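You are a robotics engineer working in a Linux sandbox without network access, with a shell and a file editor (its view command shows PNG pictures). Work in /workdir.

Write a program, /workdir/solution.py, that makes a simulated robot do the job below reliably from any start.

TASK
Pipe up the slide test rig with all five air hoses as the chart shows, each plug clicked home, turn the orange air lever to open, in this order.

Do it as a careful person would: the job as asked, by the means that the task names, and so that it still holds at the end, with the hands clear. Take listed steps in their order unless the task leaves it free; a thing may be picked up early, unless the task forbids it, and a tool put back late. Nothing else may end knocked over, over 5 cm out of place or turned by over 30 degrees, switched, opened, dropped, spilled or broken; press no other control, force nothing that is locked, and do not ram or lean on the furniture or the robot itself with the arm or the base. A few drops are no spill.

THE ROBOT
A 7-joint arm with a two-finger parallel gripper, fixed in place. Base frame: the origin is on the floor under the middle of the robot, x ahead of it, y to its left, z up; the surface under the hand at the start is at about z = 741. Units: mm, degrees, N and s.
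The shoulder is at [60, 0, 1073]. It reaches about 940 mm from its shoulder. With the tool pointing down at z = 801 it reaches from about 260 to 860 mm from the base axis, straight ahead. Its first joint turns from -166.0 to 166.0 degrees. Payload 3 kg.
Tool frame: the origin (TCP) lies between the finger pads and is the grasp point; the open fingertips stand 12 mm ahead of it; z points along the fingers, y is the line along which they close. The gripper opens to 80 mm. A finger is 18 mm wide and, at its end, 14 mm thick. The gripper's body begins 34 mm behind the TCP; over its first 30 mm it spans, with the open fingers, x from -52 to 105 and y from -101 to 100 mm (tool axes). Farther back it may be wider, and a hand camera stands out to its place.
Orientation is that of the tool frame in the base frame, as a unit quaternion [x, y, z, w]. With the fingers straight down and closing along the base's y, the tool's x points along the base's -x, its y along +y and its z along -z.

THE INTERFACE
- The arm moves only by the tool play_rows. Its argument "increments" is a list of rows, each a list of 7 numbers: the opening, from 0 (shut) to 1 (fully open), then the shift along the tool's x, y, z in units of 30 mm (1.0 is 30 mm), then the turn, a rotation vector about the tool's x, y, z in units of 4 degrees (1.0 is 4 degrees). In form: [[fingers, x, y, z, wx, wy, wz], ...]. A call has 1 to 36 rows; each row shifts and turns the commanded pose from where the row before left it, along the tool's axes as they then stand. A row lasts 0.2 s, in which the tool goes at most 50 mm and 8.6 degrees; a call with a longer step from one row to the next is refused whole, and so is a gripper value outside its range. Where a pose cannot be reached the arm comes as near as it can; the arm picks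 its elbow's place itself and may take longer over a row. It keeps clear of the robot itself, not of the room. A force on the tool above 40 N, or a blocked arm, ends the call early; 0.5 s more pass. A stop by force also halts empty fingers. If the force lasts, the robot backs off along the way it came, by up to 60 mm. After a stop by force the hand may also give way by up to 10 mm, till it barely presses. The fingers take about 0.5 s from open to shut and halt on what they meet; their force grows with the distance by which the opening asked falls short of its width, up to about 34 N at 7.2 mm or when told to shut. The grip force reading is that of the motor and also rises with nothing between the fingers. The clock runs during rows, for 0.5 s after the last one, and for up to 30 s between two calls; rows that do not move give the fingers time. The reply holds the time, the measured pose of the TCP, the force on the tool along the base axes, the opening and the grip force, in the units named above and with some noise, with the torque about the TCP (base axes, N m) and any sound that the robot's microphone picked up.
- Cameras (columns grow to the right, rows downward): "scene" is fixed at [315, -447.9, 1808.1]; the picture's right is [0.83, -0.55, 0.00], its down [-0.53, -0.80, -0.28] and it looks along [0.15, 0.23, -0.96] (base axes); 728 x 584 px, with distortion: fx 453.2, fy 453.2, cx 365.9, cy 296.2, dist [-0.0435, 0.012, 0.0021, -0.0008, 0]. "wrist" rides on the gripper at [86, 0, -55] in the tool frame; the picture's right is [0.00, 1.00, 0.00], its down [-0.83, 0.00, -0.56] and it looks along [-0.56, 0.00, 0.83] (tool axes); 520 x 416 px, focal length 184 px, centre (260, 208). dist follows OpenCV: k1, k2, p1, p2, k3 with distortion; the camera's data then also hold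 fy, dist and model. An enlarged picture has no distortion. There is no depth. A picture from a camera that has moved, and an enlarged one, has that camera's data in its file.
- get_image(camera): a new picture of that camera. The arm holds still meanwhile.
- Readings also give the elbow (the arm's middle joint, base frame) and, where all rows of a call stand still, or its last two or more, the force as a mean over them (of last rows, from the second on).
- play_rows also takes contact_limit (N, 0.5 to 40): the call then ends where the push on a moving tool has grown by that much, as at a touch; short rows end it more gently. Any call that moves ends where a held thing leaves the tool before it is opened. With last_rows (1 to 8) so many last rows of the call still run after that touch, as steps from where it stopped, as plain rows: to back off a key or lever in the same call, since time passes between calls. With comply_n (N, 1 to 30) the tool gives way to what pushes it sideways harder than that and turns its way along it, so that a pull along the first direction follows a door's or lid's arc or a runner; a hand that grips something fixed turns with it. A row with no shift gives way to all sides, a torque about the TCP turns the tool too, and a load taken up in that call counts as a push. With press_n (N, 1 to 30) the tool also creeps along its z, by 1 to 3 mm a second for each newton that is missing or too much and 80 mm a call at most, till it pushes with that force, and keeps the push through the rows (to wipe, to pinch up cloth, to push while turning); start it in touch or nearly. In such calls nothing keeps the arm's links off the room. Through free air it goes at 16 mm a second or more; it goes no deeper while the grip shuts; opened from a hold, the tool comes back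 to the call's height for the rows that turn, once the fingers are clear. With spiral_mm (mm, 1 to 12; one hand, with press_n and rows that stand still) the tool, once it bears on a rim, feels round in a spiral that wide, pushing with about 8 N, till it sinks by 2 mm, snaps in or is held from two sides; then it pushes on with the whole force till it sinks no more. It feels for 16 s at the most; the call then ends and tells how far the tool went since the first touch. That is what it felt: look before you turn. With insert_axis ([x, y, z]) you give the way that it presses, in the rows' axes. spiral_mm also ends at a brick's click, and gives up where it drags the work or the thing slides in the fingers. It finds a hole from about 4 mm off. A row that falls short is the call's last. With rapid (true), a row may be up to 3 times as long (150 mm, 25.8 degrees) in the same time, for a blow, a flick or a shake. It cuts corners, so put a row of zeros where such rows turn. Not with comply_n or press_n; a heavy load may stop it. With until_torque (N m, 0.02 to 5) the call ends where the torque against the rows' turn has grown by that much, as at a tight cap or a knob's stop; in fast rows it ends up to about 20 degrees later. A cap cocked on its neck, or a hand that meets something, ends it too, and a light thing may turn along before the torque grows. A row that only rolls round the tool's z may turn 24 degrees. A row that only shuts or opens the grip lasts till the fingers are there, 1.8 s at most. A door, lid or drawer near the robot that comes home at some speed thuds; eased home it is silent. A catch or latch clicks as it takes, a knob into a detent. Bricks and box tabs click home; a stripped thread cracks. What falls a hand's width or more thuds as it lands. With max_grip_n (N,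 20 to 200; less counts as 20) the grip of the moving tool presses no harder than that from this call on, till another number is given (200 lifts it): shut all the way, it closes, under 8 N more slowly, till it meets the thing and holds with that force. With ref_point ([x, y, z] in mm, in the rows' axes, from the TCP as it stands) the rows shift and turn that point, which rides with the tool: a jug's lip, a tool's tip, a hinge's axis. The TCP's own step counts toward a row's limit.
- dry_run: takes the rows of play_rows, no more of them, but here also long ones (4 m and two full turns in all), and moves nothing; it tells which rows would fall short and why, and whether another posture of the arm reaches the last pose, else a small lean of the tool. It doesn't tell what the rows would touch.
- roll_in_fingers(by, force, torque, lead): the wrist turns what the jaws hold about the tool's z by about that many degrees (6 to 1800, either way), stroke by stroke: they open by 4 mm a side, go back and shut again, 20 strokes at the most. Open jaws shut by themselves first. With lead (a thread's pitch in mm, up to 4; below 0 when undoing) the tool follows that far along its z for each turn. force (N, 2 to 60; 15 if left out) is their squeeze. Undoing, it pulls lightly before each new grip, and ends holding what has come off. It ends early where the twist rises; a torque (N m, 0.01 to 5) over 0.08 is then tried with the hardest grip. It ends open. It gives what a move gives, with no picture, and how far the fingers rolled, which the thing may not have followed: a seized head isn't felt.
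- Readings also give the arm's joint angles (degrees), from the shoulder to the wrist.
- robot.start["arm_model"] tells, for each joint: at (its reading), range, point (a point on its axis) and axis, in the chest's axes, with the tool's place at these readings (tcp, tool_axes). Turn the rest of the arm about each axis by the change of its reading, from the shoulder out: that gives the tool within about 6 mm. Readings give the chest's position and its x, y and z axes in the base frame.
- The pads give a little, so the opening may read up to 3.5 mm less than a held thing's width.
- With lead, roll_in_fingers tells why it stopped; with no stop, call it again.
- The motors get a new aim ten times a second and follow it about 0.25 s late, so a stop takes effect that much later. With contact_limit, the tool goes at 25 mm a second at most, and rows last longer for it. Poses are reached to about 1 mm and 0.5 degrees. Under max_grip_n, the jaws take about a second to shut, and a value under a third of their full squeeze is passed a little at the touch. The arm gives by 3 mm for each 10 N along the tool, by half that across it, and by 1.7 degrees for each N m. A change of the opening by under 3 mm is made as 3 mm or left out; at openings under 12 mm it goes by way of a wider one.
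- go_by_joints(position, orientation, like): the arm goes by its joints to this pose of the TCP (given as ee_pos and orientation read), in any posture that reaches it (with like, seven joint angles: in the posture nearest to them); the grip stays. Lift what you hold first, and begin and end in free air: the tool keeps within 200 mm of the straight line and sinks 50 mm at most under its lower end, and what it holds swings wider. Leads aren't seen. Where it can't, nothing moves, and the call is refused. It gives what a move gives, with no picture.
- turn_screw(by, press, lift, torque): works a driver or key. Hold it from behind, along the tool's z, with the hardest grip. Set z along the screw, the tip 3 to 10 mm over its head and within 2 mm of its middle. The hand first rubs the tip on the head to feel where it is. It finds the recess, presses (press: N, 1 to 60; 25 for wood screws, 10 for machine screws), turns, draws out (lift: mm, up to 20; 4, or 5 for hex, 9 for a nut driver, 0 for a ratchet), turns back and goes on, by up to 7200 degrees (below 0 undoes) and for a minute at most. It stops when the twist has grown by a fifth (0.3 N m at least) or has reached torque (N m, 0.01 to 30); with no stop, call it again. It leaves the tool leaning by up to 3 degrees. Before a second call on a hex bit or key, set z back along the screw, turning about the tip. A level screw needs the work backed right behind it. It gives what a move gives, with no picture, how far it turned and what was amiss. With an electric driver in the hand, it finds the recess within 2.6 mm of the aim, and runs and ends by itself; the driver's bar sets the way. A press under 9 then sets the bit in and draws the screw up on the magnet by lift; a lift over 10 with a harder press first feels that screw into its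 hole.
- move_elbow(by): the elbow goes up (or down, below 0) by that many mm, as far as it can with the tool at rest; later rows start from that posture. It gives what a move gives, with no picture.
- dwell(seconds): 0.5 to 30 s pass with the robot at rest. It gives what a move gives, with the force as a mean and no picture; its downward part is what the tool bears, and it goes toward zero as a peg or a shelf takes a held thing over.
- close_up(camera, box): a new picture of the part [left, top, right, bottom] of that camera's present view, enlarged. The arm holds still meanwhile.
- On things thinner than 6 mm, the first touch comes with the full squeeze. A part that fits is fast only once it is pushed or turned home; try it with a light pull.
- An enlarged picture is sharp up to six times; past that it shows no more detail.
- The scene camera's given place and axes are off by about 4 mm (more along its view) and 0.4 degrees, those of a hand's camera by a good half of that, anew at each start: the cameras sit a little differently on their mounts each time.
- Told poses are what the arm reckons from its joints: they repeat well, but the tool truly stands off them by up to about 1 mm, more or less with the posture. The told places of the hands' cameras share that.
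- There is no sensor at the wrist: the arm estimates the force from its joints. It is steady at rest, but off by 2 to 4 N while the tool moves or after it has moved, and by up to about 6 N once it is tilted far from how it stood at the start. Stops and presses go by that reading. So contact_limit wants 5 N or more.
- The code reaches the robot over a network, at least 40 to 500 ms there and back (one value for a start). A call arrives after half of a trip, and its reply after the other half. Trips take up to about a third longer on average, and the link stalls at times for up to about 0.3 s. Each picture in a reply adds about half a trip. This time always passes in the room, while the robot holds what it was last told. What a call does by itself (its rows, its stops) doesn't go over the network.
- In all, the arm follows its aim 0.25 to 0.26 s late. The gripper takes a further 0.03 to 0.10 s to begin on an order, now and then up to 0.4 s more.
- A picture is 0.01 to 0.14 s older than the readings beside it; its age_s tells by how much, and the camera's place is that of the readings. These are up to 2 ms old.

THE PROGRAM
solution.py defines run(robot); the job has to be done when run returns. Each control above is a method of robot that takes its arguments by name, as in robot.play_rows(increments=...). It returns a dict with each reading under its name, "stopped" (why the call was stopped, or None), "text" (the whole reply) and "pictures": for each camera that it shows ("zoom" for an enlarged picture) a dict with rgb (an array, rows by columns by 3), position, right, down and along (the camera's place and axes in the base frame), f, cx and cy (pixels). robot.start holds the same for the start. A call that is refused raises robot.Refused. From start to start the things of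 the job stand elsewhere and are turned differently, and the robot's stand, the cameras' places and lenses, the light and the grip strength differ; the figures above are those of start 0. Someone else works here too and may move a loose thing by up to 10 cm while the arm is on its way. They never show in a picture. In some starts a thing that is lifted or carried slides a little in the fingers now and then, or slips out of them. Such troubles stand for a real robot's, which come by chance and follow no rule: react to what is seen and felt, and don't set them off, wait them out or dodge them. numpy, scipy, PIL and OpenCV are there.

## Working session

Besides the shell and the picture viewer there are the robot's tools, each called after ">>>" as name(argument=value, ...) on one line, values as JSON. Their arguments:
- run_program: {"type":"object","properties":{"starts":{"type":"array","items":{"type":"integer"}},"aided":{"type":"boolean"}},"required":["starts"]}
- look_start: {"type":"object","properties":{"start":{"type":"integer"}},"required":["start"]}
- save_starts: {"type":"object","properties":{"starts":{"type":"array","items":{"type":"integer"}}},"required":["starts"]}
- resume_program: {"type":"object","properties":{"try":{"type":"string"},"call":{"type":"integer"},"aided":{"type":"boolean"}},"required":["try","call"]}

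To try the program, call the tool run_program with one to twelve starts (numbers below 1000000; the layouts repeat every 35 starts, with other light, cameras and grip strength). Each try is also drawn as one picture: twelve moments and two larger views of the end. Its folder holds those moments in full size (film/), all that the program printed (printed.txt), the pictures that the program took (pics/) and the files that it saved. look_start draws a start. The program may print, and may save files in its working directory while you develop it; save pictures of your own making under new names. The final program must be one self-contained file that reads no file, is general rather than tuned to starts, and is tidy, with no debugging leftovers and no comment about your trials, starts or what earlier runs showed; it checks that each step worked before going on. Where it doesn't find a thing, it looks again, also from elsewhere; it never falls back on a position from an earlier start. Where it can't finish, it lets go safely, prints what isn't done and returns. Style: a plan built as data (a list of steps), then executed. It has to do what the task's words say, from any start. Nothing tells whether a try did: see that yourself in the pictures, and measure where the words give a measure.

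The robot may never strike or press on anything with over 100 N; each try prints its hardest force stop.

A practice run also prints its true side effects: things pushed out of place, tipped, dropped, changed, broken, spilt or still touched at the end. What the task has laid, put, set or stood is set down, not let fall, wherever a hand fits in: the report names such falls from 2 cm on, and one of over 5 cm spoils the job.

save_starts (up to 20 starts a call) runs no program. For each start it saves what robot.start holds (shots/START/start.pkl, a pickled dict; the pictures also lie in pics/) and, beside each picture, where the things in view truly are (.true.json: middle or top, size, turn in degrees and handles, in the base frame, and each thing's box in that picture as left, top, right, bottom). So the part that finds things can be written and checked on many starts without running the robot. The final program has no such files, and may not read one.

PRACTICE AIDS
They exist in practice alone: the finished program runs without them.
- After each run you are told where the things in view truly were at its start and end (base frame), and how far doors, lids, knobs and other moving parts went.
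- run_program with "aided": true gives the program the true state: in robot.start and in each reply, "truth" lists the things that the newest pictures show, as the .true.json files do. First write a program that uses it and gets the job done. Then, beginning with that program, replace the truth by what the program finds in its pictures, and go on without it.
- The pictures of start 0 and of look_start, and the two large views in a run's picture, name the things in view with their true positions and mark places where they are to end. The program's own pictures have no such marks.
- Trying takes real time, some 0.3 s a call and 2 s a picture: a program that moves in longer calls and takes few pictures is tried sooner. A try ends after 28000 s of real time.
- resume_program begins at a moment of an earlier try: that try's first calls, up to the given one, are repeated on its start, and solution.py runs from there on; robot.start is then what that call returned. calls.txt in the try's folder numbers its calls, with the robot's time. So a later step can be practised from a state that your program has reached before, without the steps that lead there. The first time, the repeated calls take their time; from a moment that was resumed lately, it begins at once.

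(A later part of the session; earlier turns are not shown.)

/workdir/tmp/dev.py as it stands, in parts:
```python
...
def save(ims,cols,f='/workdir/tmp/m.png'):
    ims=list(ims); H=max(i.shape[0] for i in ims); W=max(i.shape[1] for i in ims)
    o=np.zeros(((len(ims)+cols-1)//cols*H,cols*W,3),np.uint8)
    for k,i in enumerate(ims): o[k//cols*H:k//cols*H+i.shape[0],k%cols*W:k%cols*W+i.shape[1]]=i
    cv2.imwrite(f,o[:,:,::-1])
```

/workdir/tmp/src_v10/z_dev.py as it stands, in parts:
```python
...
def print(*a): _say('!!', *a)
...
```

>>> run_program(starts=[5012,5013,5014,5015,5016,5017,5018,5019,5020,5021,5022,5023])

```text
start 5012: the program ran to its end; ended at 557 s after 311 calls; force stops 0; side effects: none; picture: runs/053_start5012/film.png
truly, at the start (base frame, mm): red air hose middle [277.0, 298.0, 744.0]; red hose plug middle [419.0, 191.0, 748.0], turned -119.0 degrees; red hose plug middle [440.0, 229.0, 748.0], turned -120.0 degrees; yellow air hose middle [253.0, 513.0, 744.0]; yellow hose plug middle [312.0, 389.0, 748.0], turned -145.0 degrees; yellow hose plug middle [348.0, 413.0, 748.0], turned -145.0 degrees; blue air hose middle [237.0, 592.0, 746.0]; blue hose plug middle [323.0, 529.0, 748.0], turned -123.0 degrees; blue hose plug middle [334.0, 570.0, 748.0], turned -112.0 degrees; yellow air hose middle [582.0, 206.0, 744.0]; yellow hose plug middle [467.0, 283.0, 748.0], turned 47.0 degrees; yellow hose plug middle [497.0, 315.0, 748.0], turned 47.0 degrees; blue air hose middle [664.0, 257.0, 744.0]; blue hose plug middle [564.0, 278.0, 748.0], turned 66.0 degrees; blue hose plug middle [581.0, 319.0, 748.0], turned 66.0 degrees; orange air lever middle [377.0, 664.0, 836.0], turned to 0.0 degrees (shut 0.0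, open 90.0)
truly, at the end (base frame, mm): red air hose middle [327.0, 445.0, 754.0]; red hose plug middle [570.0, 415.0, 783.0], turned -46.0 degrees; red hose plug middle [323.0, 662.0, 781.0], turned -44.0 degrees; yellow air hose middle [378.0, 438.0, 755.0]; yellow hose plug middle [546.0, 440.0, 782.0], turned -45.0 degrees; yellow hose plug middle [394.0, 592.0, 782.0], turned -45.0 degrees; blue air hose middle [427.0, 463.0, 777.0]; blue hose plug middle [521.0, 464.0, 783.0], turned -53.0 degrees; blue hose plug middle [450.0, 535.0, 782.0], turned 134.0 degrees; yellow air hose middle [635.0, 248.0, 767.0]; yellow hose plug middle [595.0, 390.0, 782.0], turned -45.0 degrees; yellow hose plug middle [747.0, 238.0, 782.0], turned -45.0 degrees; blue air hose middle [636.0, 260.0, 765.0]; blue hose plug middle [691.0, 295.0, 782.0], turned 135.0 degrees; blue hose plug middle [620.0, 365.0, 782.0], turned -45.0 degrees; orange air lever middle [325.0, 664.0, 836.0], turned to 90.0 degrees (shut 0.0, open 90.0)
truly, parts that move: orange air lever turns from 0 (shut) to 90 (open) degrees: 0 at the start, 0 to 90 on the way, 90 at the end
All five hoses are plugged in and the air lever is open.

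start 5013: the program ran to its end; ended at 536 s after 344 calls; force stops 1, the hardest at 40 N; side effects: none; picture: runs/053_start5013/film.png
truly, at the start (base frame, mm): red air hose middle [483.0, 171.0, 744.0]; red hose plug middle [625.0, 63.0, 748.0], turned -120.0 degrees; red hose plug middle [647.0, 101.0, 748.0], turned -120.0 degrees; yellow air hose middle [517.0, 495.0, 744.0]; yellow hose plug middle [574.0, 370.0, 748.0], turned -147.0 degrees; yellow hose plug middle [611.0, 394.0, 748.0], turned -147.0 degrees; blue air hose middle [334.0, 638.0, 744.0]; blue hose plug middle [394.0, 553.0, 748.0], turned -133.0 degrees; blue hose plug middle [423.0, 585.0, 748.0], turned -133.0 degrees; yellow air hose middle [680.0, 134.0, 744.0]; yellow hose plug middle [593.0, 242.0, 748.0], turned 30.0 degrees; yellow hose plug middle [631.0, 263.0, 748.0], turned 30.0 degrees; blue air hose middle [728.0, 215.0, 745.0]; blue hose plug middle [660.0, 293.0, 748.0], turned 29.0 degrees; blue hose plug middle [699.0, 314.0, 748.0], turned 29.0 degrees; orange air lever middle [483.0, 629.0, 836.0], turned to 0.0 degrees (shut 0.0, open 90.0)
truly, at the end (base frame, mm): red air hose middle [474.0, 387.0, 752.0]; red hose plug middle [676.0, 379.0, 783.0], turned -45.0 degrees; red hose plug middle [429.0, 627.0, 782.0], turned -45.0 degrees; yellow air hose middle [532.0, 472.0, 768.0]; yellow hose plug middle [500.0, 556.0, 782.0], turned -45.0 degrees; yellow hose plug middle [652.0, 404.0, 782.0], turned -45.0 degrees; blue air hose middle [602.0, 414.0, 761.0]; blue hose plug middle [627.0, 429.0, 782.0], turned -45.0 degrees; blue hose plug middle [556.0, 500.0, 782.0], turned 127.0 degrees; yellow air hose middle [693.0, 204.0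, 756.0]; yellow hose plug middle [701.0, 355.0, 782.0], turned -45.0 degrees; yellow hose plug middle [853.0, 203.0, 782.0], turned -45.0 degrees; blue air hose middle [708.0, 250.0, 763.0]; blue hose plug middle [797.0, 259.0, 782.0], turned 135.0 degrees; blue hose plug middle [726.0, 330.0, 782.0], turned 136.0 degrees; orange air lever middle [431.0, 629.0, 836.0], turned to 90.0 degrees (shut 0.0, open 90.0)
truly, parts that move: orange air lever turns from 0 (shut) to 90 (open) degrees: 0 at the start, 0 to 90 on the way, 90 at the end
All five hoses are plugged in and the air lever is open.

start 5014: the program ran to its end; ended at 576 s after 327 calls; force stops 0; side effects: none; picture: runs/053_start5014/film.png
truly, at the start (base frame, mm): red air hose middle [142.0, -354.0, 744.0]; red hose plug middle [-2.0, -458.0, 748.0], turned 133.0 degrees; red hose plug middle [28.0, -490.0, 748.0], turned 133.0 degrees; yellow air hose middle [445.0, -276.0, 746.0]; yellow hose plug middle [335.0, -353.0, 748.0], turned 133.0 degrees; yellow hose plug middle [365.0, -385.0, 748.0], turned 133.0 degrees; blue air hose middle [441.0, -176.0, 745.0]; blue hose plug middle [408.0, -274.0, 748.0], turned 173.0 degrees; blue hose plug middle [451.0, -279.0, 748.0], turned 173.0 degrees; yellow air hose middle [190.0, -573.0, 744.0]; yellow hose plug middle [248.0, -448.0, 748.0], turned -34.0 degrees; yellow hose plug middle [285.0, -473.0, 748.0], turned -34.0 degrees; blue air hose middle [107.0, -541.0, 745.0]; blue hose plug middle [167.0, -458.0, 748.0], turned -49.0 degrees; blue hose plug middle [197.0, -491.0, 748.0], turned -49.0 degrees; orange air lever middle [558.0, -341.0, 836.0], turned to 0.0 degrees (shut 0.0, open 90.0)
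truly, at the end (base frame, mm): red air hose middle [332.0, -324.0, 755.0]; red hose plug middle [309.0, -535.0, 782.0], turned -135.0 degrees; red hose plug middle [556.0, -288.0, 782.0], turned -135.0 degrees; yellow air hose middle [334.0, -342.0, 757.0]; yellow hose plug middle [333.0, -510.0, 783.0], turned -136.0 degrees; yellow hose plug middle [485.0, -358.0, 782.0], turned -135.0 degrees; blue air hose middle [357.0, -367.0, 762.0]; blue hose plug middle [358.0, -486.0, 782.0], turned -136.0 degrees; blue hose plug middle [429.0, -415.0, 783.0], turned -134.0 degrees; yellow air hose middle [175.0, -604.0, 759.0]; yellow hose plug middle [284.0, -560.0, 782.0], turned -135.0 degrees; yellow hose plug middle [132.0, -712.0, 782.0], turned 46.0 degrees; blue air hose middle [144.0, -584.0, 764.0]; blue hose plug middle [259.0, -585.0, 782.0], turned -135.0 degrees; blue hose plug middle [188.0, -655.0, 783.0], turned -134.0 degrees; orange air lever middle [558.0, -290.0, 836.0], turned to 90.0 degrees (shut 0.0, open 90.0)
truly, parts that move: orange air lever turns from 0 (shut) to 90 (open) degrees: 0 at the start, 0 to 90 on the way, 90 at the end
All five hoses are plugged in and the air lever is open.

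start 5015: the program ran to its end; ended at 558 s after 348 calls; force stops 1, the hardest at 40 N; side effects: none; picture: runs/053_start5015/film.png
truly, at the start (base frame, mm): red air hose middle [364.0, -172.0, 744.0]; red hose plug middle [390.0, -348.0, 748.0], turned -164.0 degrees; red hose plug middle [433.0, -336.0, 748.0], turned -164.0 degrees; yellow air hose middle [422.0, -34.0, 744.0]; yellow hose plug middle [450.0, -169.0, 748.0], turned -159.0 degrees; yellow hose plug middle [491.0, -153.0, 748.0], turned -159.0 degrees; blue air hose middle [572.0, 79.0, 744.0]; blue hose plug middle [516.0, 1.0, 748.0], turned 142.0 degrees; blue hose plug middle [550.0, -26.0, 748.0], turned 142.0 degrees; yellow air hose middle [455.0, -364.0, 747.0]; yellow hose plug middle [475.0, -244.0, 748.0], turned 7.0 degrees; yellow hose plug middle [518.0, -239.0, 748.0], turned 7.0 degrees; blue air hose middle [576.0, -406.0, 744.0]; blue hose plug middle [525.0, -325.0, 748.0], turned 33.0 degrees; blue hose plug middle [561.0, -302.0, 748.0], turned 33.0 degrees; orange air lever middle [636.0, 104.0, 836.0], turned to 0.0 degrees (shut 0.0, open 90.0)
truly, at the end (base frame, mm): red air hose middle [487.0, -42.0, 761.0]; red hose plug middle [597.0, -210.0, 782.0], turned -90.0 degrees; red hose plug middle [597.0, 140.0, 782.0], turned -90.0 degrees; yellow air hose middle [483.0, -69.0, 756.0]; yellow hose plug middle [597.0, -175.0, 782.0], turned -90.0 degrees; yellow hose plug middle [597.0, 40.0, 782.0], turned -90.0 degrees; blue air hose middle [512.0, -92.0, 766.0]; blue hose plug middle [596.0, -140.0, 783.0], turned 91.0 degrees; blue hose plug middle [597.0, -40.0, 782.0], turned -89.0 degrees; yellow air hose middle [529.0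, -335.0, 769.0]; yellow hose plug middle [597.0, -245.0, 782.0], turned -90.0 degrees; yellow hose plug middle [595.0, -459.0, 782.0], turned -92.0 degrees; blue air hose middle [531.0, -322.0, 782.0]; blue hose plug middle [597.0, -380.0, 782.0], turned 94.0 degrees; blue hose plug middle [597.0, -281.0, 782.0], turned -88.0 degrees; orange air lever middle [600.0, 140.0, 836.0], turned to 90.0 degrees (shut 0.0, open 90.0)
truly, parts that move: orange air lever turns from 0 (shut) to 90 (open) degrees: 0 at the start, 0 to 90 on the way, 90 at the end
connect blue B2 SHUT B: the jaws are not cleanly on the blue hose
All five hoses are plugged in and the air lever is open.

start 5016: the program ran to its end; ended at 567 s after 352 calls; force stops 1, the hardest at 40 N; side effects: none; picture: runs/053_start5016/film.png
truly, at the start (base frame, mm): red air hose middle [338.0, 301.0, 744.0]; red hose plug middle [430.0, 157.0, 748.0], turned -153.0 degrees; red hose plug middle [469.0, 177.0, 748.0], turned -153.0 degrees; yellow air hose middle [252.0, 485.0, 744.0]; yellow hose plug middle [324.0, 368.0, 748.0], turned -139.0 degrees; yellow hose plug middle [357.0, 397.0, 748.0], turned -139.0 degrees; blue air hose middle [360.0, 491.0, 745.0]; blue hose plug middle [429.0, 413.0, 748.0], turned -127.0 degrees; blue hose plug middle [455.0, 449.0, 748.0], turned -127.0 degrees; yellow air hose middle [578.0, 247.0, 745.0]; yellow hose plug middle [537.0, 324.0, 748.0], turned 84.0 degrees; yellow hose plug middle [541.0, 368.0, 748.0], turned 84.0 degrees; blue air hose middle [645.0, 197.0, 744.0]; blue hose plug middle [558.0, 253.0, 749.0], turned 45.0 degrees; blue hose plug middle [590.0, 284.0, 748.0], turned 45.0 degrees; orange air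 lever middle [412.0, 629.0, 836.0], turned to 0.0 degrees (shut 0.0, open 90.0)
truly, at the end (base frame, mm): red air hose middle [389.0, 396.0, 756.0]; red hose plug middle [606.0, 379.0, 783.0], turned -45.0 degrees; red hose plug middle [358.0, 627.0, 782.0], turned -45.0 degrees; yellow air hose middle [412.0, 401.0, 757.0]; yellow hose plug middle [581.0, 404.0, 783.0], turned -45.0 degrees; yellow hose plug middle [429.0, 556.0, 782.0], turned -45.0 degrees; blue air hose middle [448.0, 403.0, 762.0]; blue hose plug middle [556.0, 429.0, 782.0], turned -45.0 degrees; blue hose plug middle [485.0, 500.0, 783.0], turned -44.0 degrees; yellow air hose middle [629.0, 244.0, 758.0]; yellow hose plug middle [630.0, 355.0, 783.0], turned -47.0 degrees; yellow hose plug middle [782.0, 203.0, 782.0], turned -45.0 degrees; blue air hose middle [626.0, 225.0, 768.0]; blue hose plug middle [655.0, 330.0, 783.0], turned -42.0 degrees; blue hose plug middle [726.0, 259.0, 783.0], turned -43.0 degrees; orange air lever middle [360.0, 629.0, 836.0], turned to 90.0 degrees (shut 0.0, open 90.0)
truly, parts that move: orange air lever turns from 0 (shut) to 90 (open) degrees: 0 at the start, 0 to 90 on the way, 90 at the end
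connect yellow B4 OPEN B: there is no room for the jaws
All five hoses are plugged in and the air lever is open.

start 5017: the program ran to its end; ended at 505 s after 304 calls; force stops 0; side effects: none; picture: runs/053_start5017/film.png
truly, at the start (base frame, mm): red air hose middle [408.0, 43.0, 714.0]; red hose plug middle [564.0, -13.0, 748.0], turned -100.0 degrees; red hose plug middle [574.0, 30.0, 748.0], turned -101.0 degrees; yellow air hose middle [270.0, 376.0, 744.0]; yellow hose plug middle [354.0, 267.0, 748.0], turned -133.0 degrees; yellow hose plug middle [384.0, 298.0, 748.0], turned -133.0 degrees; blue air hose middle [362.0, 473.0, 744.0]; blue hose plug middle [391.0, 374.0, 748.0], turned -152.0 degrees; blue hose plug middle [430.0, 394.0, 748.0], turned -152.0 degrees; yellow air hose middle [611.0, 153.0, 745.0]; yellow hose plug middle [555.0, 236.0, 748.0], turned 75.0 degrees; yellow hose plug middle [566.0, 278.0, 748.0], turned 75.0 degrees; blue air hose middle [706.0, 71.0, 745.0]; blue hose plug middle [625.0, 135.0, 748.0], turned 39.0 degrees; blue hose plug middle [659.0, 162.0, 748.0], turned 39.0 degrees; orange air lever middle [412.0, 558.0, 836.0], turned to 0.0 degrees (shut 0.0, open 90.0)
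truly, at the end (base frame, mm): red air hose middle [400.0, 311.0, 754.0]; red hose plug middle [606.0, 309.0, 782.0], turned -45.0 degrees; red hose plug middle [358.0, 556.0, 782.0], turned -45.0 degrees; yellow air hose middle [415.0, 327.0, 757.0]; yellow hose plug middle [581.0, 333.0, 782.0], turned -44.0 degrees; yellow hose plug middle [429.0, 486.0, 782.0], turned -45.0 degrees; blue air hose middle [448.0, 331.0, 761.0]; blue hose plug middle [556.0, 358.0, 782.0], turned -45.0 degrees; blue hose plug middle [486.0, 429.0, 782.0], turned -45.0 degrees; yellow air hose middle [637.0, 146.0, 761.0]; yellow hose plug middle [631.0, 284.0, 782.0], turned -45.0 degrees; yellow hose plug middle [783.0, 132.0, 782.0], turned -45.0 degrees; blue air hose middle [649.0, 146.0, 765.0]; blue hose plug middle [655.0, 259.0, 782.0], turned -45.0 degrees; blue hose plug middle [726.0, 189.0, 782.0], turned -46.0 degrees; orange air lever middle [360.0, 558.0, 836.0], turned to 90.0 degrees (shut 0.0, open 90.0)
truly, parts that move: orange air lever turns from 0 (shut) to 90 (open) degrees: 0 at the start, 0 to 90 on the way, 90 at the end
All five hoses are plugged in and the air lever is open.

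start 5018: the program ran to its end; ended at 761 s after 477 calls; force stops 1, the hardest at 40 N; side effects: none; picture: runs/053_start5018/film.png
truly, at the start (base frame, mm): red air hose middle [350.0, 225.0, 743.0]; red hose plug middle [481.0, 105.0, 748.0], turned -125.0 degrees; red hose plug middle [506.0, 140.0, 748.0], turned -125.0 degrees; yellow air hose middle [346.0, 470.0, 744.0]; yellow hose plug middle [435.0, 439.0, 748.0], turned -156.0 degrees; yellow hose plug middle [475.0, 456.0, 748.0], turned -156.0 degrees; blue air hose middle [321.0, 558.0, 744.0]; blue hose plug middle [378.0, 472.0, 749.0], turned -134.0 degrees; blue hose plug middle [409.0, 503.0, 748.0], turned -135.0 degrees; yellow air hose middle [606.0, 189.0, 744.0]; yellow hose plug middle [485.0, 255.0, 748.0], turned 53.0 degrees; yellow hose plug middle [512.0, 290.0, 748.0], turned 52.0 degrees; blue air hose middle [721.0, 149.0, 745.0]; blue hose plug middle [645.0, 218.0, 748.0], turned 41.0 degrees; blue hose plug middle [680.0, 243.0, 748.0], turned 34.0 degrees; orange air lever middle [377.0, 664.0, 836.0], turned to 0.0 degrees (shut 0.0, open 90.0)
truly, at the end (base frame, mm): red air hose middle [351.0, 429.0, 754.0]; red hose plug middle [570.0, 415.0, 783.0], turned -45.0 degrees; red hose plug middle [323.0, 662.0, 782.0], turned -45.0 degrees; yellow air hose middle [410.0, 460.0, 773.0]; yellow hose plug middle [546.0, 440.0, 782.0], turned 135.0 degrees; yellow hose plug middle [394.0, 592.0, 782.0], turned -45.0 degrees; blue air hose middle [428.0, 426.0, 763.0]; blue hose plug middle [521.0, 464.0, 782.0], turned -44.0 degrees; blue hose plug middle [450.0, 535.0, 782.0], turned -45.0 degrees; yellow air hose middle [617.0, 238.0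, 757.0]; yellow hose plug middle [595.0, 390.0, 782.0], turned -45.0 degrees; yellow hose plug middle [747.0, 238.0, 782.0], turned -45.0 degrees; blue air hose middle [576.0, 281.0, 768.0]; blue hose plug middle [620.0, 365.0, 782.0], turned -45.0 degrees; blue hose plug middle [691.0, 294.0, 782.0], turned -46.0 degrees; orange air lever middle [325.0, 664.0, 836.0], turned to 90.0 degrees (shut 0.0, open 90.0)
truly, parts that move: orange air lever turns from 0 (shut) to 90 (open) degrees: 0 at the start, 0 to 90 on the way, 90 at the end
connect blue A2 SHUT A: there is no room for the jaws
A hose hangs on a finger; laying it off.
All five hoses are plugged in and the air lever is open.

start 5019: the program ran to its end; ended at 522 s after 306 calls; force stops 2, the hardest at 40 N; side effects: none; picture: runs/053_start5019/film.png
truly, at the start (base frame, mm): red air hose middle [377.0, 193.0, 744.0]; red hose plug middle [452.0, 53.0, 748.0], turned -173.0 degrees; red hose plug middle [496.0, 58.0, 748.0], turned -173.0 degrees; yellow air hose middle [415.0, 326.0, 744.0]; yellow hose plug middle [515.0, 230.0, 748.0], turned -125.0 degrees; yellow hose plug middle [540.0, 266.0, 748.0], turned -125.0 degrees; blue air hose middle [277.0, 460.0, 745.0]; blue hose plug middle [374.0, 425.0, 748.0], turned -98.0 degrees; blue hose plug middle [380.0, 468.0, 748.0], turned -98.0 degrees; yellow air hose middle [612.0, 63.0, 745.0]; yellow hose plug middle [495.0, 140.0, 748.0], turned 41.0 degrees; yellow hose plug middle [528.0, 168.0, 748.0], turned 41.0 degrees; blue air hose middle [662.0, -21.0, 745.0]; blue hose plug middle [583.0, 45.0, 748.0], turned 38.0 degrees; blue hose plug middle [617.0, 72.0, 748.0], turned 38.0 degrees;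 orange air lever middle [447.0, 523.0, 836.0], turned to 0.0 degrees (shut 0.0, open 90.0)
truly, at the end (base frame, mm): red air hose middle [425.0, 290.0, 755.0]; red hose plug middle [641.0, 273.0, 783.0], turned -45.0 degrees; red hose plug middle [394.0, 521.0, 782.0], turned -45.0 degrees; yellow air hose middle [463.0, 313.0, 756.0]; yellow hose plug middle [616.0, 298.0, 782.0], turned -45.0 degrees; yellow hose plug middle [464.0, 450.0, 782.0], turned -45.0 degrees; blue air hose middle [475.0, 322.0, 770.0]; blue hose plug middle [592.0, 323.0, 782.0], turned -45.0 degrees; blue hose plug middle [521.0, 394.0, 782.0], turned -45.0 degrees; yellow air hose middle [700.0, 98.0, 767.0]; yellow hose plug middle [666.0, 249.0, 782.0], turned -45.0 degrees; yellow hose plug middle [818.0, 97.0, 782.0], turned -45.0 degrees; blue air hose middle [667.0, 117.0, 769.0]; blue hose plug middle [761.0, 153.0, 783.0], turned 133.0 degrees; blue hose plug middle [691.0, 224.0, 783.0], turned -44.0 degrees; orange air lever middle [396.0, 523.0, 836.0], turned to 90.0 degrees (shut 0.0, open 90.0)
truly, parts that move: orange air lever turns from 0 (shut) to 90 (open) degrees: 0 at the start, 0 to 90 on the way, 90 at the end
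All five hoses are plugged in and the air lever is open.

start 5020: the program ran to its end; ended at 753 s after 490 calls; force stops 0; side effects: none; picture: runs/053_start5020/film.png
truly, at the start (base frame, mm): red air hose middle [446.0, 185.0, 744.0]; red hose plug middle [528.0, 27.0, 748.0], turned -145.0 degrees; red hose plug middle [564.0, 52.0, 748.0], turned -145.0 degrees; yellow air hose middle [368.0, 391.0, 744.0]; yellow hose plug middle [446.0, 319.0, 748.0], turned -164.0 degrees; yellow hose plug middle [489.0, 331.0, 748.0], turned -164.0 degrees; blue air hose middle [326.0, 505.0, 745.0]; blue hose plug middle [375.0, 414.0, 748.0], turned -140.0 degrees; blue hose plug middle [408.0, 442.0, 748.0], turned -140.0 degrees; yellow air hose middle [617.0, 68.0, 744.0]; yellow hose plug middle [527.0, 176.0, 748.0], turned 13.0 degrees; yellow hose plug middle [570.0, 186.0, 748.0], turned 13.0 degrees; blue air hose middle [719.0, 100.0, 745.0]; blue hose plug middle [629.0, 150.0, 748.0], turned 49.0 degrees; blue hose plug middle [658.0, 183.0, 748.0], turned 49.0 degrees; orange air lever middle [412.0, 558.0, 836.0], turned to 0.0 degrees (shut 0.0, open 90.0)
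truly, at the end (base frame, mm): red air hose middle [381.0, 362.0, 756.0]; red hose plug middle [606.0, 309.0, 782.0], turned -45.0 degrees; red hose plug middle [358.0, 556.0, 782.0], turned -46.0 degrees; yellow air hose middle [404.0, 367.0, 757.0]; yellow hose plug middle [581.0, 333.0, 782.0], turned -46.0 degrees; yellow hose plug middle [429.0, 486.0, 782.0], turned -46.0 degrees; blue air hose middle [435.0, 367.0, 762.0]; blue hose plug middle [556.0, 358.0, 782.0], turned -45.0 degrees; blue hose plug middle [484.0, 428.0, 782.0], turned -48.0 degrees; yellow air hose middle [642.0, 121.0, 756.0]; yellow hose plug middle [631.0, 284.0, 782.0], turned -45.0 degrees; yellow hose plug middle [783.0, 132.0, 782.0], turned -45.0 degrees; blue air hose middle [618.0, 161.0, 764.0]; blue hose plug middle [655.0, 259.0, 782.0], turned -46.0 degrees; blue hose plug middle [726.0, 189.0, 782.0], turned -45.0 degrees; orange air lever middle [360.0, 558.0, 836.0], turned to 90.0 degrees (shut 0.0, open 90.0)
truly, parts that move: orange air lever turns from 0 (shut) to 90 (open) degrees: 0 at the start, 0 to 90 on the way, 90 at the end
All five hoses are plugged in and the air lever is open.

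start 5021: the program ran to its end; ended at 522 s after 309 calls; force stops 0; side effects: none; picture: runs/053_start5021/film.png
truly, at the start (base frame, mm): red air hose middle [357.0, 223.0, 744.0]; red hose plug middle [496.0, 111.0, 748.0], turned -122.0 degrees; red hose plug middle [519.0, 149.0, 748.0], turned -122.0 degrees; yellow air hose middle [502.0, 342.0, 744.0]; yellow hose plug middle [535.0, 208.0, 748.0], turned -157.0 degrees; yellow hose plug middle [576.0, 225.0, 748.0], turned -157.0 degrees; blue air hose middle [355.0, 320.0, 745.0]; blue hose plug middle [446.0, 270.0, 748.0], turned -106.0 degrees; blue hose plug middle [459.0, 312.0, 748.0], turned -106.0 degrees; yellow air hose middle [678.0, 53.0, 744.0]; yellow hose plug middle [576.0, 145.0, 748.0], turned 39.0 degrees; yellow hose plug middle [610.0, 173.0, 748.0], turned 39.0 degrees; blue air hose middle [773.0, 10.0, 745.0]; blue hose plug middle [703.0, 86.0, 748.0], turned 30.0 degrees; blue hose plug middle [741.0, 108.0, 748.0], turned 30.0 degrees; orange air lever middle [447.0, 523.0, 836.0], turned to 0.0 degrees (shut 0.0, open 90.0)
truly, at the end (base frame, mm): red air hose middle [413.0, 300.0, 753.0]; red hose plug middle [641.0, 273.0, 782.0], turned -45.0 degrees; red hose plug middle [394.0, 521.0, 782.0], turned -45.0 degrees; yellow air hose middle [453.0, 293.0, 776.0]; yellow hose plug middle [616.0, 298.0, 782.0], turned -45.0 degrees; yellow hose plug middle [464.0, 450.0, 782.0], turned 135.0 degrees; blue air hose middle [479.0, 303.0, 762.0]; blue hose plug middle [592.0, 323.0, 782.0], turned -45.0 degrees; blue hose plug middle [521.0, 393.0, 783.0], turned -45.0 degrees; yellow air hose middle [669.0, 95.0, 758.0]; yellow hose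 plug middle [666.0, 249.0, 782.0], turned -45.0 degrees; yellow hose plug middle [818.0, 97.0, 782.0], turned -45.0 degrees; blue air hose middle [672.0, 114.0, 761.0]; blue hose plug middle [691.0, 224.0, 782.0], turned -45.0 degrees; blue hose plug middle [761.0, 153.0, 782.0], turned -45.0 degrees; orange air lever middle [396.0, 523.0, 836.0], turned to 90.0 degrees (shut 0.0, open 90.0)
truly, parts that move: orange air lever turns from 0 (shut) to 90 (open) degrees: 0 at the start, 0 to 90 on the way, 90 at the end
All five hoses are plugged in and the air lever is open.

start 5022: the program ran to its end; ended at 558 s after 361 calls; force stops 0; side effects: none; picture: runs/053_start5022/film.png
truly, at the start (base frame, mm): red air hose middle [422.0, 284.0, 744.0]; red hose plug middle [505.0, 139.0, 748.0], turned -162.0 degrees; red hose plug middle [547.0, 153.0, 748.0], turned -162.0 degrees; yellow air hose middle [324.0, 545.0, 744.0]; yellow hose plug middle [443.0, 474.0, 748.0], turned -112.0 degrees; yellow hose plug middle [459.0, 515.0, 748.0], turned -112.0 degrees; blue air hose middle [281.0, 622.0, 745.0]; blue hose plug middle [372.0, 572.0, 748.0], turned -106.0 degrees; blue hose plug middle [384.0, 614.0, 748.0], turned -106.0 degrees; yellow air hose middle [628.0, 244.0, 744.0]; yellow hose plug middle [503.0, 303.0, 748.0], turned 56.0 degrees; yellow hose plug middle [528.0, 339.0, 748.0], turned 56.0 degrees; blue air hose middle [678.0, 310.0, 744.0]; blue hose plug middle [591.0, 365.0, 748.0], turned 46.0 degrees; blue hose plug middle [621.0, 396.0, 746.0], turned 46.0 degrees; orange air lever middle [412.0, 700.0, 836.0], turned to 0.0 degrees (shut 0.0, open 90.0)
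truly, at the end (base frame, mm): red air hose middle [393.0, 464.0, 756.0]; red hose plug middle [606.0, 450.0, 783.0], turned -45.0 degrees; red hose plug middle [358.0, 698.0, 782.0], turned -45.0 degrees; yellow air hose middle [413.0, 477.0, 753.0]; yellow hose plug middle [581.0, 475.0, 781.0], turned -45.0 degrees; yellow hose plug middle [429.0, 627.0, 782.0], turned -45.0 degrees; blue air hose middle [461.0, 488.0, 764.0]; blue hose plug middle [486.0, 570.0, 782.0], turned -45.0 degrees; blue hose plug middle [556.0, 500.0, 783.0], turned 132.0 degrees; yellow air hose middle [665.0, 269.0, 759.0]; yellow hose plug middle [631.0, 425.0, 782.0], turned -45.0 degrees; yellow hose plug middle [782.0, 273.0, 781.0], turned -45.0 degrees; blue air hose middle [615.0, 312.0, 766.0]; blue hose plug middle [655.0, 401.0, 782.0], turned -45.0 degrees; blue hose plug middle [726.0, 330.0, 783.0], turned -47.0 degrees; orange air lever middle [360.0, 700.0, 836.0], turned to 90.0 degrees (shut 0.0, open 90.0)
truly, parts that move: orange air lever turns from 0 (shut) to 90 (open) degrees: 0 at the start, 0 to 90 on the way, 90 at the end
connect blue B2 SHUT B: the hand cannot get there
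connect blue A2 SHUT A: the jaws are not cleanly on the blue hose
All five hoses are plugged in and the air lever is open.

start 5023: the program ran to its end; ended at 562 s after 371 calls; force stops 1, the hardest at 40 N; side effects: none; picture: runs/053_start5023/film.png
truly, at the start (base frame, mm): red air hose middle [305.0, 312.0, 746.0]; red hose plug middle [435.0, 222.0, 748.0], turned -141.0 degrees; red hose plug middle [469.0, 250.0, 748.0], turned -141.0 degrees; yellow air hose middle [325.0, 433.0, 744.0]; yellow hose plug middle [371.0, 303.0, 748.0], turned -151.0 degrees; yellow hose plug middle [410.0, 324.0, 748.0], turned -151.0 degrees; blue air hose middle [223.0, 530.0, 745.0]; blue hose plug middle [307.0, 473.0, 749.0], turned -109.0 degrees; blue hose plug middle [331.0, 523.0, 748.0], turned -106.0 degrees; yellow air hose middle [558.0, 153.0, 744.0]; yellow hose plug middle [511.0, 282.0, 748.0], turned 11.0 degrees; yellow hose plug middle [554.0, 291.0, 748.0], turned 11.0 degrees; blue air hose middle [736.0, 118.0, 744.0]; blue hose plug middle [642.0, 144.0, 748.0], turned 73.0 degrees; blue hose plug middle [655.0, 186.0, 748.0], turned 73.0 degrees; orange air lever middle [377.0, 594.0, 836.0], turned to 0.0 degrees (shut 0.0, open 90.0)
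truly, at the end (base frame, mm): red air hose middle [368.0, 393.0, 762.0]; red hose plug middle [323.0, 592.0, 782.0], turned -45.0 degrees; red hose plug middle [570.0, 344.0, 782.0], turned -47.0 degrees; yellow air hose middle [399.0, 416.0, 756.0]; yellow hose plug middle [546.0, 369.0, 782.0], turned -45.0 degrees; yellow hose plug middle [394.0, 521.0, 782.0], turned -44.0 degrees; blue air hose middle [414.0, 364.0, 760.0]; blue hose plug middle [521.0, 394.0, 782.0], turned -45.0 degrees; blue hose plug middle [450.0, 464.0, 782.0], turned -45.0 degrees; yellow air hose middle [592.0, 170.0, 756.0]; yellow hose plug middle [595.0, 319.0, 782.0], turned -45.0 degrees; yellow hose plug middle [747.0, 167.0, 782.0], turned -45.0 degrees; blue air hose middle [575.0, 222.0, 767.0]; blue hose plug middle [620.0, 295.0, 782.0], turned -45.0 degrees; blue hose plug middle [691.0, 224.0, 782.0], turned -45.0 degrees; orange air lever middle [325.0, 594.0, 836.0], turned to 90.0 degrees (shut 0.0, open 90.0)
truly, parts that move: orange air lever turns from 0 (shut) to 90 (open) degrees: 0 at the start, 0 to 90 on the way, 90 at the end
connect blue A2 SHUT A: the arm did not arrive (stopped in row 6: the held thing left the tool; the commanded pose is now the measured one)
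All five hoses are plugged in and the air lever is open.
```

```bash
cd /workdir && grep -n "def \|^class " solution.py | sed -n 1,200p | cut -c1-110 | tr '\n' ';' | cut -c1-6000; echo; grep -n -i "click\|HOME\|SEAT" solution.py | cut -c1-170; ls runs/053_start5015/pics | tail -12; ls runs/053_start5015/film
```

```text
45:class Setback(Exception):;51:def unit(heading):;56:def bearing(vector):;60:def wrap(angle):;64:def length(vector):;68:def at_height(points, z):;73:def mesh(*axes):;77:def lattice(*axes):;81:def port_place(port):;85:def tool_axes(yaw, tilt):;90:def plug_axis(pose):;95:def maximise(score, guess, spread, rounds=8, count=240):;108:class Frame:;111:    def __init__(self, x=0.0, y=0.0, yaw=0.0, z=0.0):;116:    def to_base(self, points):;119:    def from_base(self, points):;122:    def moved(self, a, u, yaw, z=0.0):;129:def ramp(values, low, high):;133:def lookup(image, pixels):;138:class Camera:;141:    def __init__(self, picture, frame, mount=np.zeros(6)):;149:    def project(self, points):;157:    def cast(self, points, z):;163:class View(Camera):;166:    def __init__(self, picture, frame, mount=np.zeros(6)):;182:    def sample(self, name, points):;189:def thick_strands(view, grid, pose, width):;202:def longest_span(mask):;209:def find_mat(view):;228:    def contrast(rows):;243:def bore_contrast(view, places):;252:def find_port_row(view):;260:def find_bore(view, port, within):;269:def adjust(frame, mount, sightings):;271:    def misfit(values):;281:def plug_points(view, poses, points):;297:def plug_likeness(view, colour, poses):;299:    def share(name, part):;309:def plug_outline(view, pose, held):;331:def fit_plug(view, colour, pose, spread, held=False):;339:        def contrast(poses):;349:class Sheet:;352:    def __init__(self, view, low, high):;359: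    def other_than(self, colour):;362:    def cells(self, points):;365:    def read(self, image, points):;368:    def draw(self, image, points, width, value):;373:def find_plugs(sheet, colour):;397:def trace_hose(sheet, colour, start, heading, goals=(), taken=(), limit=np.inf):;439:class End:;446:    def hangs(self):;450:    def point(self, along):;455:class Hose:;467:    def arcs(self):;470:    def mate(self, end):;473:    def node(self, end):;476:    def slack(self, end):;480:    def least_slack(self, end):;486:    def leaving(self, end):;490:def locate(hose, node, survey, views):;507:def stretch_about(sheet, colour, place, heading, reach):;513:def hidden_end(path):;519:def find_bare_hose(sheet, colour, known):;536:def seated_pose(port):;540:def find_in_port(view, port):;552:def is_seen_home(view, port):;557:def splice(first, second, full):;566:def pair_ends(sheet, colour, ends, known, count):;588:class Scene:;591:    def __init__(self, view, low, high, plugged):;600:    def hoses(self, colour, joined):;624:    def clutter(self, colour, own_path, own_ends=()):;641:class Joints:;644:    def __init__(self, start):;651:    def forward(self, angles):;662:    def solve(self, place, yaw, tilt):;685:class Arm:;688:    def __init__(self, robot):;697:    def call(self, control, **arguments):;707:    def heard(self, sound):;714:    def width(self):;718:    def force(self):;722:    def pose(self):;727:    def in_base(self, pose):;730:    def posture(self, pose):;733:    def rows(self, poses, pace, loaded=False):;756:    def can_follow(self, *poses):;759:    def move(self, *poses, pace=48.0, opening=None, rest=0, loaded=False, **limits):;770:    def travel(self, *poses, **options):;777:    def swing(self, pose):;786:    def rock(self):;791:    def grip(self, opening):;794:    def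 view(self, picture):;797:    def picture(self, camera):;800:    def zoom(self, box):;803:    def look_at(self, points):;816:    def look_wide(self):;835:class Grasp:;843:class Hold:;846:    def __init__(self, tool, plug):;851:    def as_planned(cls, tool):;854:    def plug(self, tool):;857:    def tool(self, tip, heading, tilt):;862:    def tilt_for(self, port):;869:def wrist_yaw(heading):;874:def touch_height(tilt):;879:def least_tilt(port):;884:def best_tilt(port):;888:def hand_is_clear(pose, opening, plugged):;899:def jaw_clutter(sheet, clutter, own, place, yaw, opening):;908:def snag_cost(hose, node, targets):;916:def plug_grasps(scene, colour, end, stub, port, winding):;945:def feasible(arm, options, plugged):;952:def hose_grasps(scene, colour, path, node):;973:def place_cost(sheet, crowd, centres, headings):;985:def trail(end, slack, start, targets):;998:def tug_outcome(sheet, crowd, hose, stuck, node, targets):;1028:def plan_tug(arm, scene, hose, stuck, plugged, setbacks):;1056:def plan_haul(arm, scene, hose, end, plugged, setbacks):;1084:def free_spots(scene, hose, end, start, near, headings, setbacks):;1104:def hampers(hose, end, port):;1117:def assign_ports(hose, ports):;1147:def changed(pose, **parts):;1152:class Fitter:;1158:    def __init__(self, robot):;1170:    def perform(self, action, *details):;1189:    def find_rig(self, attempt):;1201:    def look_around(self, attempt):;1208:    def look_at_ports(self, pose, ports):;1213:    def find_ports(self):;1220:    def measure_ports(self):;1236:    def rise(self):;1240:    def survey(self, aside=0.0, check=False):;1260:    def still_home(self, port, popped):;1267:    def look_down(self, place, yaw):;1276:    def setbacks(self, places):;1281:    def take(self, options, feel=0.0):;1304:    def lower(self, pose,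 feel=0.0):;1311:    def carry(self, *poses, **options):;1326:    def set_down(self, pose, opening, run_up=0.0):;1332:    def find_strand(self, hose, node, yaw):;1349:    def pinch(self, hose, node, grasp):;1358:    def tug(self, hose, stuck):;1368:    def haul_in(self, hose, end):;1384:    def turn_round(self, hose, end, lag):;1398:    def lay_ready(self, hose, end, hold, port):;1411:    def plug_in(self, hose, end, grasp, port, winding, limit):;1438:    def sight(self, port, hold):;1451:    def insert(self, port, hold):;1477:    def push(self, home):;1495:    def draw_out(self, port):;1513:    def hooked_side(self):;1530:    def shed(self, side):;1540:    def tip_hand(self):;1546:    def let_go(self):;1565:    def pick_hose(self, colour, ports):;1575:    def advance(self, colour, ports):;1605:    def stray_end(self, colour, ports):;1613:    def join(self, colour, ports):;1628:    def connect(self, attempt, *h

30:SEATED_A = -13.0
536:def seated_pose(port):
537:    return np.array([SEATED_A, PORTS[port], PORT_Z, 0.0, 0.0])
543:    trials = seated_pose(port) + lattice(np.arange(-10, 3, 2), [-1.5, 0, 1.5], [0], [0], [0])
552:def is_seen_home(view, port):
554:    return pose is not None and pose[0] > SEATED_A - 2.2
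880:    """The lean that keeps the hand's body off the valves and the lever when a plug goes home."""
1162:        self.home = set()       # the ports in which a plug has clicked home
1168:        self.moves = 0          # the number of moves begun since a plug last clicked home
1243:        A plug that has clicked may be hidden by a hose; it is doubted only if asked, or if one was heard to come out.
1252:            self.home = {port for port in sorted(self.home, key=PORTS.get)
1253:                         if is_seen_home(view, port) or self.still_home(port, popped)}
1254:        self.joined = [ports for ports in self.joined if ports <= self.home]
1255:        poses = {port: seated_pose(port) if port in self.home else find_in_port(view, port) for port in PORTS}
1257:                        if port in self.home or pose is not None and self.setbacks(pose[:2]) < 6}
1260:    def still_home(self, port, popped):
1261:        """Whether a port's plug is still home, by a look from near by."""
1264:            return is_seen_home(view, port)
1412:        """Take one plug, by a grasp that costs less than `limit`, and push it home in its port."""
1434:            if port not in self.home:
1452:        """Carry the held plug to the port and push till it clicks. Gives how it was last held.
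1469:            home = hold.tool(bore + [SEATED_A + PLUG_HALF, 0, 0.7], 0, hold.tilt_for(port))
1470:            if self.push(home):
1471:                self.home.add(port)
1474:            arm.travel(changed(home, a=home[0] - 20), front, pace=10, loaded=True, rest=1)
1477:    def push(self, home):
1478:        """Push the held plug to the pose `home`, and past it till it clicks; then let go."""
1481:        if not arm.move(changed(home, a=home[0] - 15), changed(home, a=home[0] - 5), pace=(10, 2.5)):
1483:        if arm.pose[0] < home[0] - 8.3:
1486:            arm.move(changed(home, a=home[0] + depth), pace=2.5, loaded=True)
1507:        self.home.discard(port)
1580:            if port in self.plugged and port not in self.home:
1615:        if not self.home.issuperset(ports):
376_zoom.json
376_zoom.png
378_zoom.json
378_zoom.png
379_zoom.json
379_zoom.png
381_zoom.json
381_zoom.png
384_zoom.json
384_zoom.png
392_zoom.json
392_zoom.png
00_0s.png
01_27s.png
02_52s.png
03_83s.png
04_110s.png
05_139s.png
06_178s.png
07_222s.png
08_281s.png
09_369s.png
10_456s.png
11_558s.png
```

```bash
cd /workdir && sed -n 1,44p solution.py; sed -n 536,556p solution.py; sed -n 1236,1266p solution.py; sed -n 1451,1512p solution.py; sed -n 1625,1691p solution.py; tail -50 runs/053_start5015/calls.txt | tr '\n' ';'
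```

```text
"""Pipe up the slide test rig as its chart shows, then open the air lever.

The work is done in the rig's frame: the origin is under port P on the face of
the rig, the first axis (a) runs into the rig, the second (u) to the left along
it, and the third is the height. Lengths are in mm and angles in degrees.
A tool pose is (a, u, z, yaw, tilt); a plug's pose is (a, u, z, heading, pitch).
"""
import itertools
from dataclasses import dataclass

import cv2
import numpy as np
from scipy import ndimage, optimize
from scipy.spatial.transform import Rotation

# The rig, the hoses and the bench.
TABLE_Z = 741.0
HOSE_Z = TABLE_Z + 3.0
PLUG_Z = TABLE_Z + 6.5
PORT_Z = TABLE_Z + 41.0
RIG_TOP = TABLE_Z + 108.0
PORTS = {"AIR": 350.0, "OPEN A": 250.0, "SHUT A": 170.0, "A2": 70.0, "A4": 35.0,
         "P": 0.0, "B4": -35.0, "B2": -70.0, "SHUT B": -170.0, "OPEN B": -250.0}
VALVE_PORTS = ("A2", "A4", "P", "B4", "B2")
CHART = [("yellow", "B4", "OPEN B"), ("yellow", "A4", "OPEN A"), ("blue", "B2", "SHUT B"),
         ("blue", "A2", "SHUT A"), ("red", "P", "AIR")]
PORT_COLOURS = {port: colour for colour, *ports in CHART for port in ports}
HOSE_LENGTH = {"blue": 315.0, "yellow": 455.0, "red": 625.0}
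PLUG_HALF = 23.0
SEATED_A = -13.0
MAT_CENTRE = np.array([-175.0, 39.0])
MAT_HALF = np.array([128.0, 418.0])
TABLE_EDGE = -343.0
LEVER_PIVOT = np.array([26.0, 350.0])
LEVER_ARM = 46.0
LEVER_Z = TABLE_Z + 104.0

# The hand, in the tool's frame.
CAMERA_PLACE = np.array([86.0, 0.0, -55.0])
CAMERA_AXES = np.array([[0.0, 1.0, 0.0], [-0.83, 0.0, -0.56], [-0.56, 0.0, 0.83]])
FINGER_WIDTH = 18.0
FINGER_THICKNESS = 14.0


def seated_pose(port):
    return np.array([SEATED_A, PORTS[port], PORT_Z, 0.0, 0.0])


def find_in_port(view, port):
    """The pose of a plug of the port's colour that sticks in it, or None."""
    colour = PORT_COLOURS[port]
    trials = seated_pose(port) + lattice(np.arange(-10, 3, 2), [-1.5, 0, 1.5], [0], [0], [0])
    likeness = view.sample(colour, plug_points(view, trials, PLUG_PARTS["body"])).mean(axis=1)
    likeness += plug_likeness(view, colour, trials)
    if likeness.max() < 1.3:
        return None
    pose, sharpness = fit_plug(view, colour, trials[likeness.argmax()], [1.5, 1, 0, 1, 0])
    return pose if sharpness > 0.25 else None


def is_seen_home(view, port):
    pose = find_in_port(view, port)
    return pose is not None and pose[0] > SEATED_A - 2.2


    def rise(self):
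        pose = self.arm.pose
        return [changed(pose, z=CLEAR_Z)] if pose[2] < CLEAR_Z - 2 else []

    def survey(self, aside=0.0, check=False):
        """Look over the whole table from so far to the side.

        A plug that has clicked may be hidden by a hose; it is doubted only if asked, or if one was heard to come out.
        """
        arm, pose = self.arm, changed(SURVEY_POSE, u=SURVEY_POSE[1] + aside)
        arm.move(*self.rise(), pose, rest=1)
        if np.abs(arm.reading["joint angles"])[[2, 4]].max() > 40 or length(arm.pose - pose) > 5:
            arm.swing(pose)
        view = arm.look_wide()
        popped = arm.heard("pop")
        if popped or check:
            self.home = {port for port in sorted(self.home, key=PORTS.get)
                         if is_seen_home(view, port) or self.still_home(port, popped)}
        self.joined = [ports for ports in self.joined if ports <= self.home]
        poses = {port: seated_pose(port) if port in self.home else find_in_port(view, port) for port in PORTS}
        self.plugged = {port: pose for port, pose in poses.items()
                        if port in self.home or pose is not None and self.setbacks(pose[:2]) < 6}
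        self.scene = Scene(view, TABLE_LOW, TABLE_HIGH, self.plugged)

    def still_home(self, port, popped):
        """Whether a port's plug is still home, by a look from near by."""
        view = self.look_at_ports(np.array([-55, np.clip(PORTS[port], -200, 300), CLEAR_Z, 0, 14]), [port])
        if find_in_port(view, port) is not None:
            return is_seen_home(view, port)
        return not popped and find_bore(view, port, 3) is None

    def insert(self, port, hold):
        """Carry the held plug to the port and push till it clicks. Gives how it was last held.

        A plug that cannot be made out gets a new grip first; if its hose still hides it, it is pushed as it was taken.
        """
        arm = self.arm
        front = hold.tool([-38, PORTS[port], PORT_Z - 2], 0, hold.tilt_for(port))
        self.carry(changed(front, a=-110, z=CARRY_Z), front, rest=1)
        for _ in range(2):
            if arm.width < 9:
                raise Setback("the plug slipped out of the jaws")
            seen, bore = self.sight(port, hold)
            hold = seen or hold
            if seen is None and port not in self.unclear:
                self.unclear.add(port)
                break
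            if hold.tilt_for(port) is None:
                break
            home = hold.tool(bore + [SEATED_A + PLUG_HALF, 0, 0.7], 0, hold.tilt_for(port))
            if self.push(home):
                self.home.add(port)
                self.moves = 0
                break
            arm.travel(changed(home, a=home[0] - 20), front, pace=10, loaded=True, rest=1)
        return hold

    def push(self, home):
        """Push the held plug to the pose `home`, and past it till it clicks; then let go."""
        arm = self.arm
        arm.heard("snap")
        if not arm.move(changed(home, a=home[0] - 15), changed(home, a=home[0] - 5), pace=(10, 2.5)):
            return False
        if arm.pose[0] < home[0] - 8.3:
            return False
        for depth in (8.0, 11.0):
            arm.move(changed(home, a=home[0] + depth), pace=2.5, loaded=True)
            if arm.heard("snap"):
                arm.move(changed(arm.aim, a=arm.pose[0] - 1), pace=5, loaded=True)
                arm.grip(22)
                return True
            if arm.force[0] < -26 or arm.reading["stopped"]:
                break
        return False

    def draw_out(self, port):
        """Take the plug that sticks in a port and draw it out. Gives how it is held."""
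        arm, plug = self.arm, self.plugged[port]
        pose = np.array([plug[0] + HOLD_AT, PORTS[port], PORT_Z + 7, 0, best_tilt(port)])
        self.failed_at.append(plug[:2])
        arm.travel(changed(pose, a=-80, z=CLEAR_Z), changed(pose, z=CLEAR_Z), changed(pose, z=pose[2] + 25), opening=22)
        arm.move(pose, pace=5, contact_limit=6)
        arm.grip(0)
        self.way_back = []
        if not 9.5 < arm.width < 14:
            raise Setback(f"the jaws are not cleanly on the plug in {port}")
        self.failed_at.pop()
        self.home.discard(port)
        hold = Hold(arm.pose, plug)
        arm.travel(changed(arm.pose, a=-68), pace=8)
        self.way_back = [np.array([-125, PORTS[port], z, 0, pose[4]]) for z in (CARRY_Z, touch_height(pose[4]) + 15)]
        return hold

        self.lay_ready(hose, end, self.draw_out(end.port), end.port)
        return False

    def connect(self, attempt, *hose):
        """Put in one hose of the chart, and then put back any earlier one that has come out meanwhile."""
        if self.troubles % 6 == 3:
            self.tip_hand()
        if self.scene is None:
            self.survey((0, 0, 0, 0, 90, -90)[attempt % 6])
        return all(set(ports) in self.joined or self.join(colour, ports)
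                   for colour, *ports in CHART[CHART.index(hose)::-1])

    def check_hoses(self, attempt):
        """Look at all the plugs once more, and put right whatever has come out again."""
        self.survey(check=True)
        if len(self.joined) == len(CHART):
            return True
        if not self.perform("connect", *CHART[-1]):
            raise Setback(f"not all the hoses are in their ports after check {attempt + 1}")
        return False

    # Opening the air.

    def lever_angle(self, aside):
        """How far the lever is turned from shut, as seen from above."""
        arm = self.arm
        arm.move(*self.rise(), np.r_[LEVER_PIVOT + [-25, aside - 10], LEVER_Z + 95, 0, -10], opening=80, rest=1)
        view = arm.look_at(at_height(LEVER_PIVOT + 75 * unit(np.arange(0, 360, 30)), LEVER_Z))
        angles = np.arange(-20.0, 111)
        spokes = LEVER_PIVOT + np.arange(20, 52, 4)[:, None, None] * unit(-90 - angles)
        orange = view.sample("orange", at_height(spokes, LEVER_Z - 2)).mean(axis=0)
        if orange.max() < 0.6:
            raise Setback("the lever is not to be seen")
        return angles[orange > 0.85 * orange.max()].mean()

    def open_lever(self, attempt):
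        """Take the lever by its end and swing it round to its stop."""
        arm = self.arm
        angle = self.lever_angle(-15 * (attempt // 2))
        if angle > 84:
            arm.move(SURVEY_POSE)
            return True
        arc = [np.r_[LEVER_PIVOT + LEVER_ARM * unit(-90 - turned), LEVER_Z, 90 - turned, 0]
               for turned in np.linspace(angle, 92, 16)]
        arm.travel(changed(arc[0], z=LEVER_Z + 60), changed(arc[0], z=LEVER_Z + 30), opening=32)
        arm.move(arc[0], pace=5, contact_limit=8)
        self.way_back = []
        arm.grip(0)
        arm.move(*arc[1:])
        arm.grip(32)
        arm.move(changed(arm.pose, z=LEVER_Z + 60), pace=20)
        return False


PLAN = [("find_rig",),
        *[("connect", *hose) for hose in CHART],
        ("check_hoses",),
        ("open_lever",)]


def run(robot):
    fitter = Fitter(robot)
    for index, step in enumerate(PLAN):
        if not fitter.perform(*step):
            print("Not done:", "; ".join(" ".join(step) for step in PLAN[index:]))
            return
    print("All five hoses are plugged in and the air lever is open.")
299 471.2 s play_rows;300 472.3 s play_rows;301 479.6 s play_rows;302 479.7 s close_up;303 482.2 s play_rows;304 484.1 s play_rows;305 485.1 s play_rows;306 486.6 s play_rows;307 487.8 s play_rows;308 488.0 s close_up;309 489.2 s play_rows;310 491.2 s play_rows;311 491.4 s close_up;312 491.7 s close_up;313 496.0 s play_rows;314 496.1 s close_up;315 496.5 s dry_run;316 499.6 s play_rows;317 501.5 s play_rows;318 502.7 s play_rows;319 510.6 s play_rows;320 514.1 s play_rows;321 514.2 s close_up;322 516.7 s play_rows;323 518.6 s play_rows;324 519.6 s play_rows;325 520.7 s play_rows;326 521.8 s play_rows;327 521.9 s close_up;328 523.1 s play_rows;329 525.9 s play_rows;330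 529.6 s go_by_joints;331 529.7 s close_up;332 530.0 s close_up;333 532.7 s play_rows;334 532.8 s close_up;335 533.1 s close_up;336 535.7 s play_rows;337 535.8 s close_up;338 540.6 s play_rows;339 540.8 s close_up;340 543.9 s play_rows;341 546.0 s play_rows;342 547.1 s play_rows;343 550.7 s play_rows;344 552.2 s play_rows;345 553.7 s play_rows;346 555.0 s play_rows;347 555.1 s close_up;348 557.5 s play_rows;
```

```bash
cd /workdir && for s in 5015 5020; do ls runs/053_start$s/pics/*.png | tail -8 | xargs -n1 basename | tr '\n' ' '; echo; done; tail -24 runs/053_start5020/calls.txt | tr '\n' ';'
python3 - <<'E'
from PIL import Image
import glob
for s in (5015,5020):
    fs=sorted(glob.glob(f'runs/053_start{s}/pics/*.png'))[-6:-2]
    ims=[Image.open(f).convert('RGB') for f in fs]
    print([(f[-14:],i.size) for f,i in zip(fs,ims)])
    W=700
    ims=[i.resize((W,int(i.size[1]*W/i.size[0]))) for i in ims]
    H=max(i.size[1] for i in ims)
    o=Image.new('RGB',(2*W,2*H))
    for k,i in enumerate(ims): o.paste(i,((k%2)*W,(k//2)*H))
    o.save(f'tmp/end_{s}.png')
E
```

```text
371_zoom.png 375_zoom.png 376_zoom.png 378_zoom.png 379_zoom.png 381_zoom.png 384_zoom.png 392_zoom.png 
514_zoom.png 520_zoom.png 524_zoom.png 525_zoom.png 527_zoom.png 528_zoom.png 530_zoom.png 538_zoom.png 
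467 721.9 s play_rows;468 723.7 s play_rows;469 724.6 s play_rows;470 725.6 s play_rows;471 726.6 s play_rows;472 726.6 s close_up;473 727.6 s play_rows;474 730.0 s play_rows;475 730.1 s close_up;476 730.1 s close_up;477 732.7 s play_rows;478 732.8 s close_up;479 732.9 s close_up;480 736.6 s play_rows;481 736.7 s close_up;482 739.7 s play_rows;483 741.6 s play_rows;484 742.6 s play_rows;485 746.2 s play_rows;486 747.5 s play_rows;487 748.9 s play_rows;488 750.1 s play_rows;489 750.1 s close_up;490 752.6 s play_rows;[('s/376_zoom.png', (520, 416)), ('s/378_zoom.png', (520, 416)), ('s/379_zoom.png', (520, 416)), ('s/381_zoom.png', (520, 416))]
[('s/524_zoom.png', (520, 416)), ('s/525_zoom.png', (520, 416)), ('s/527_zoom.png', (520, 416)), ('s/528_zoom.png', (520, 416))]
```

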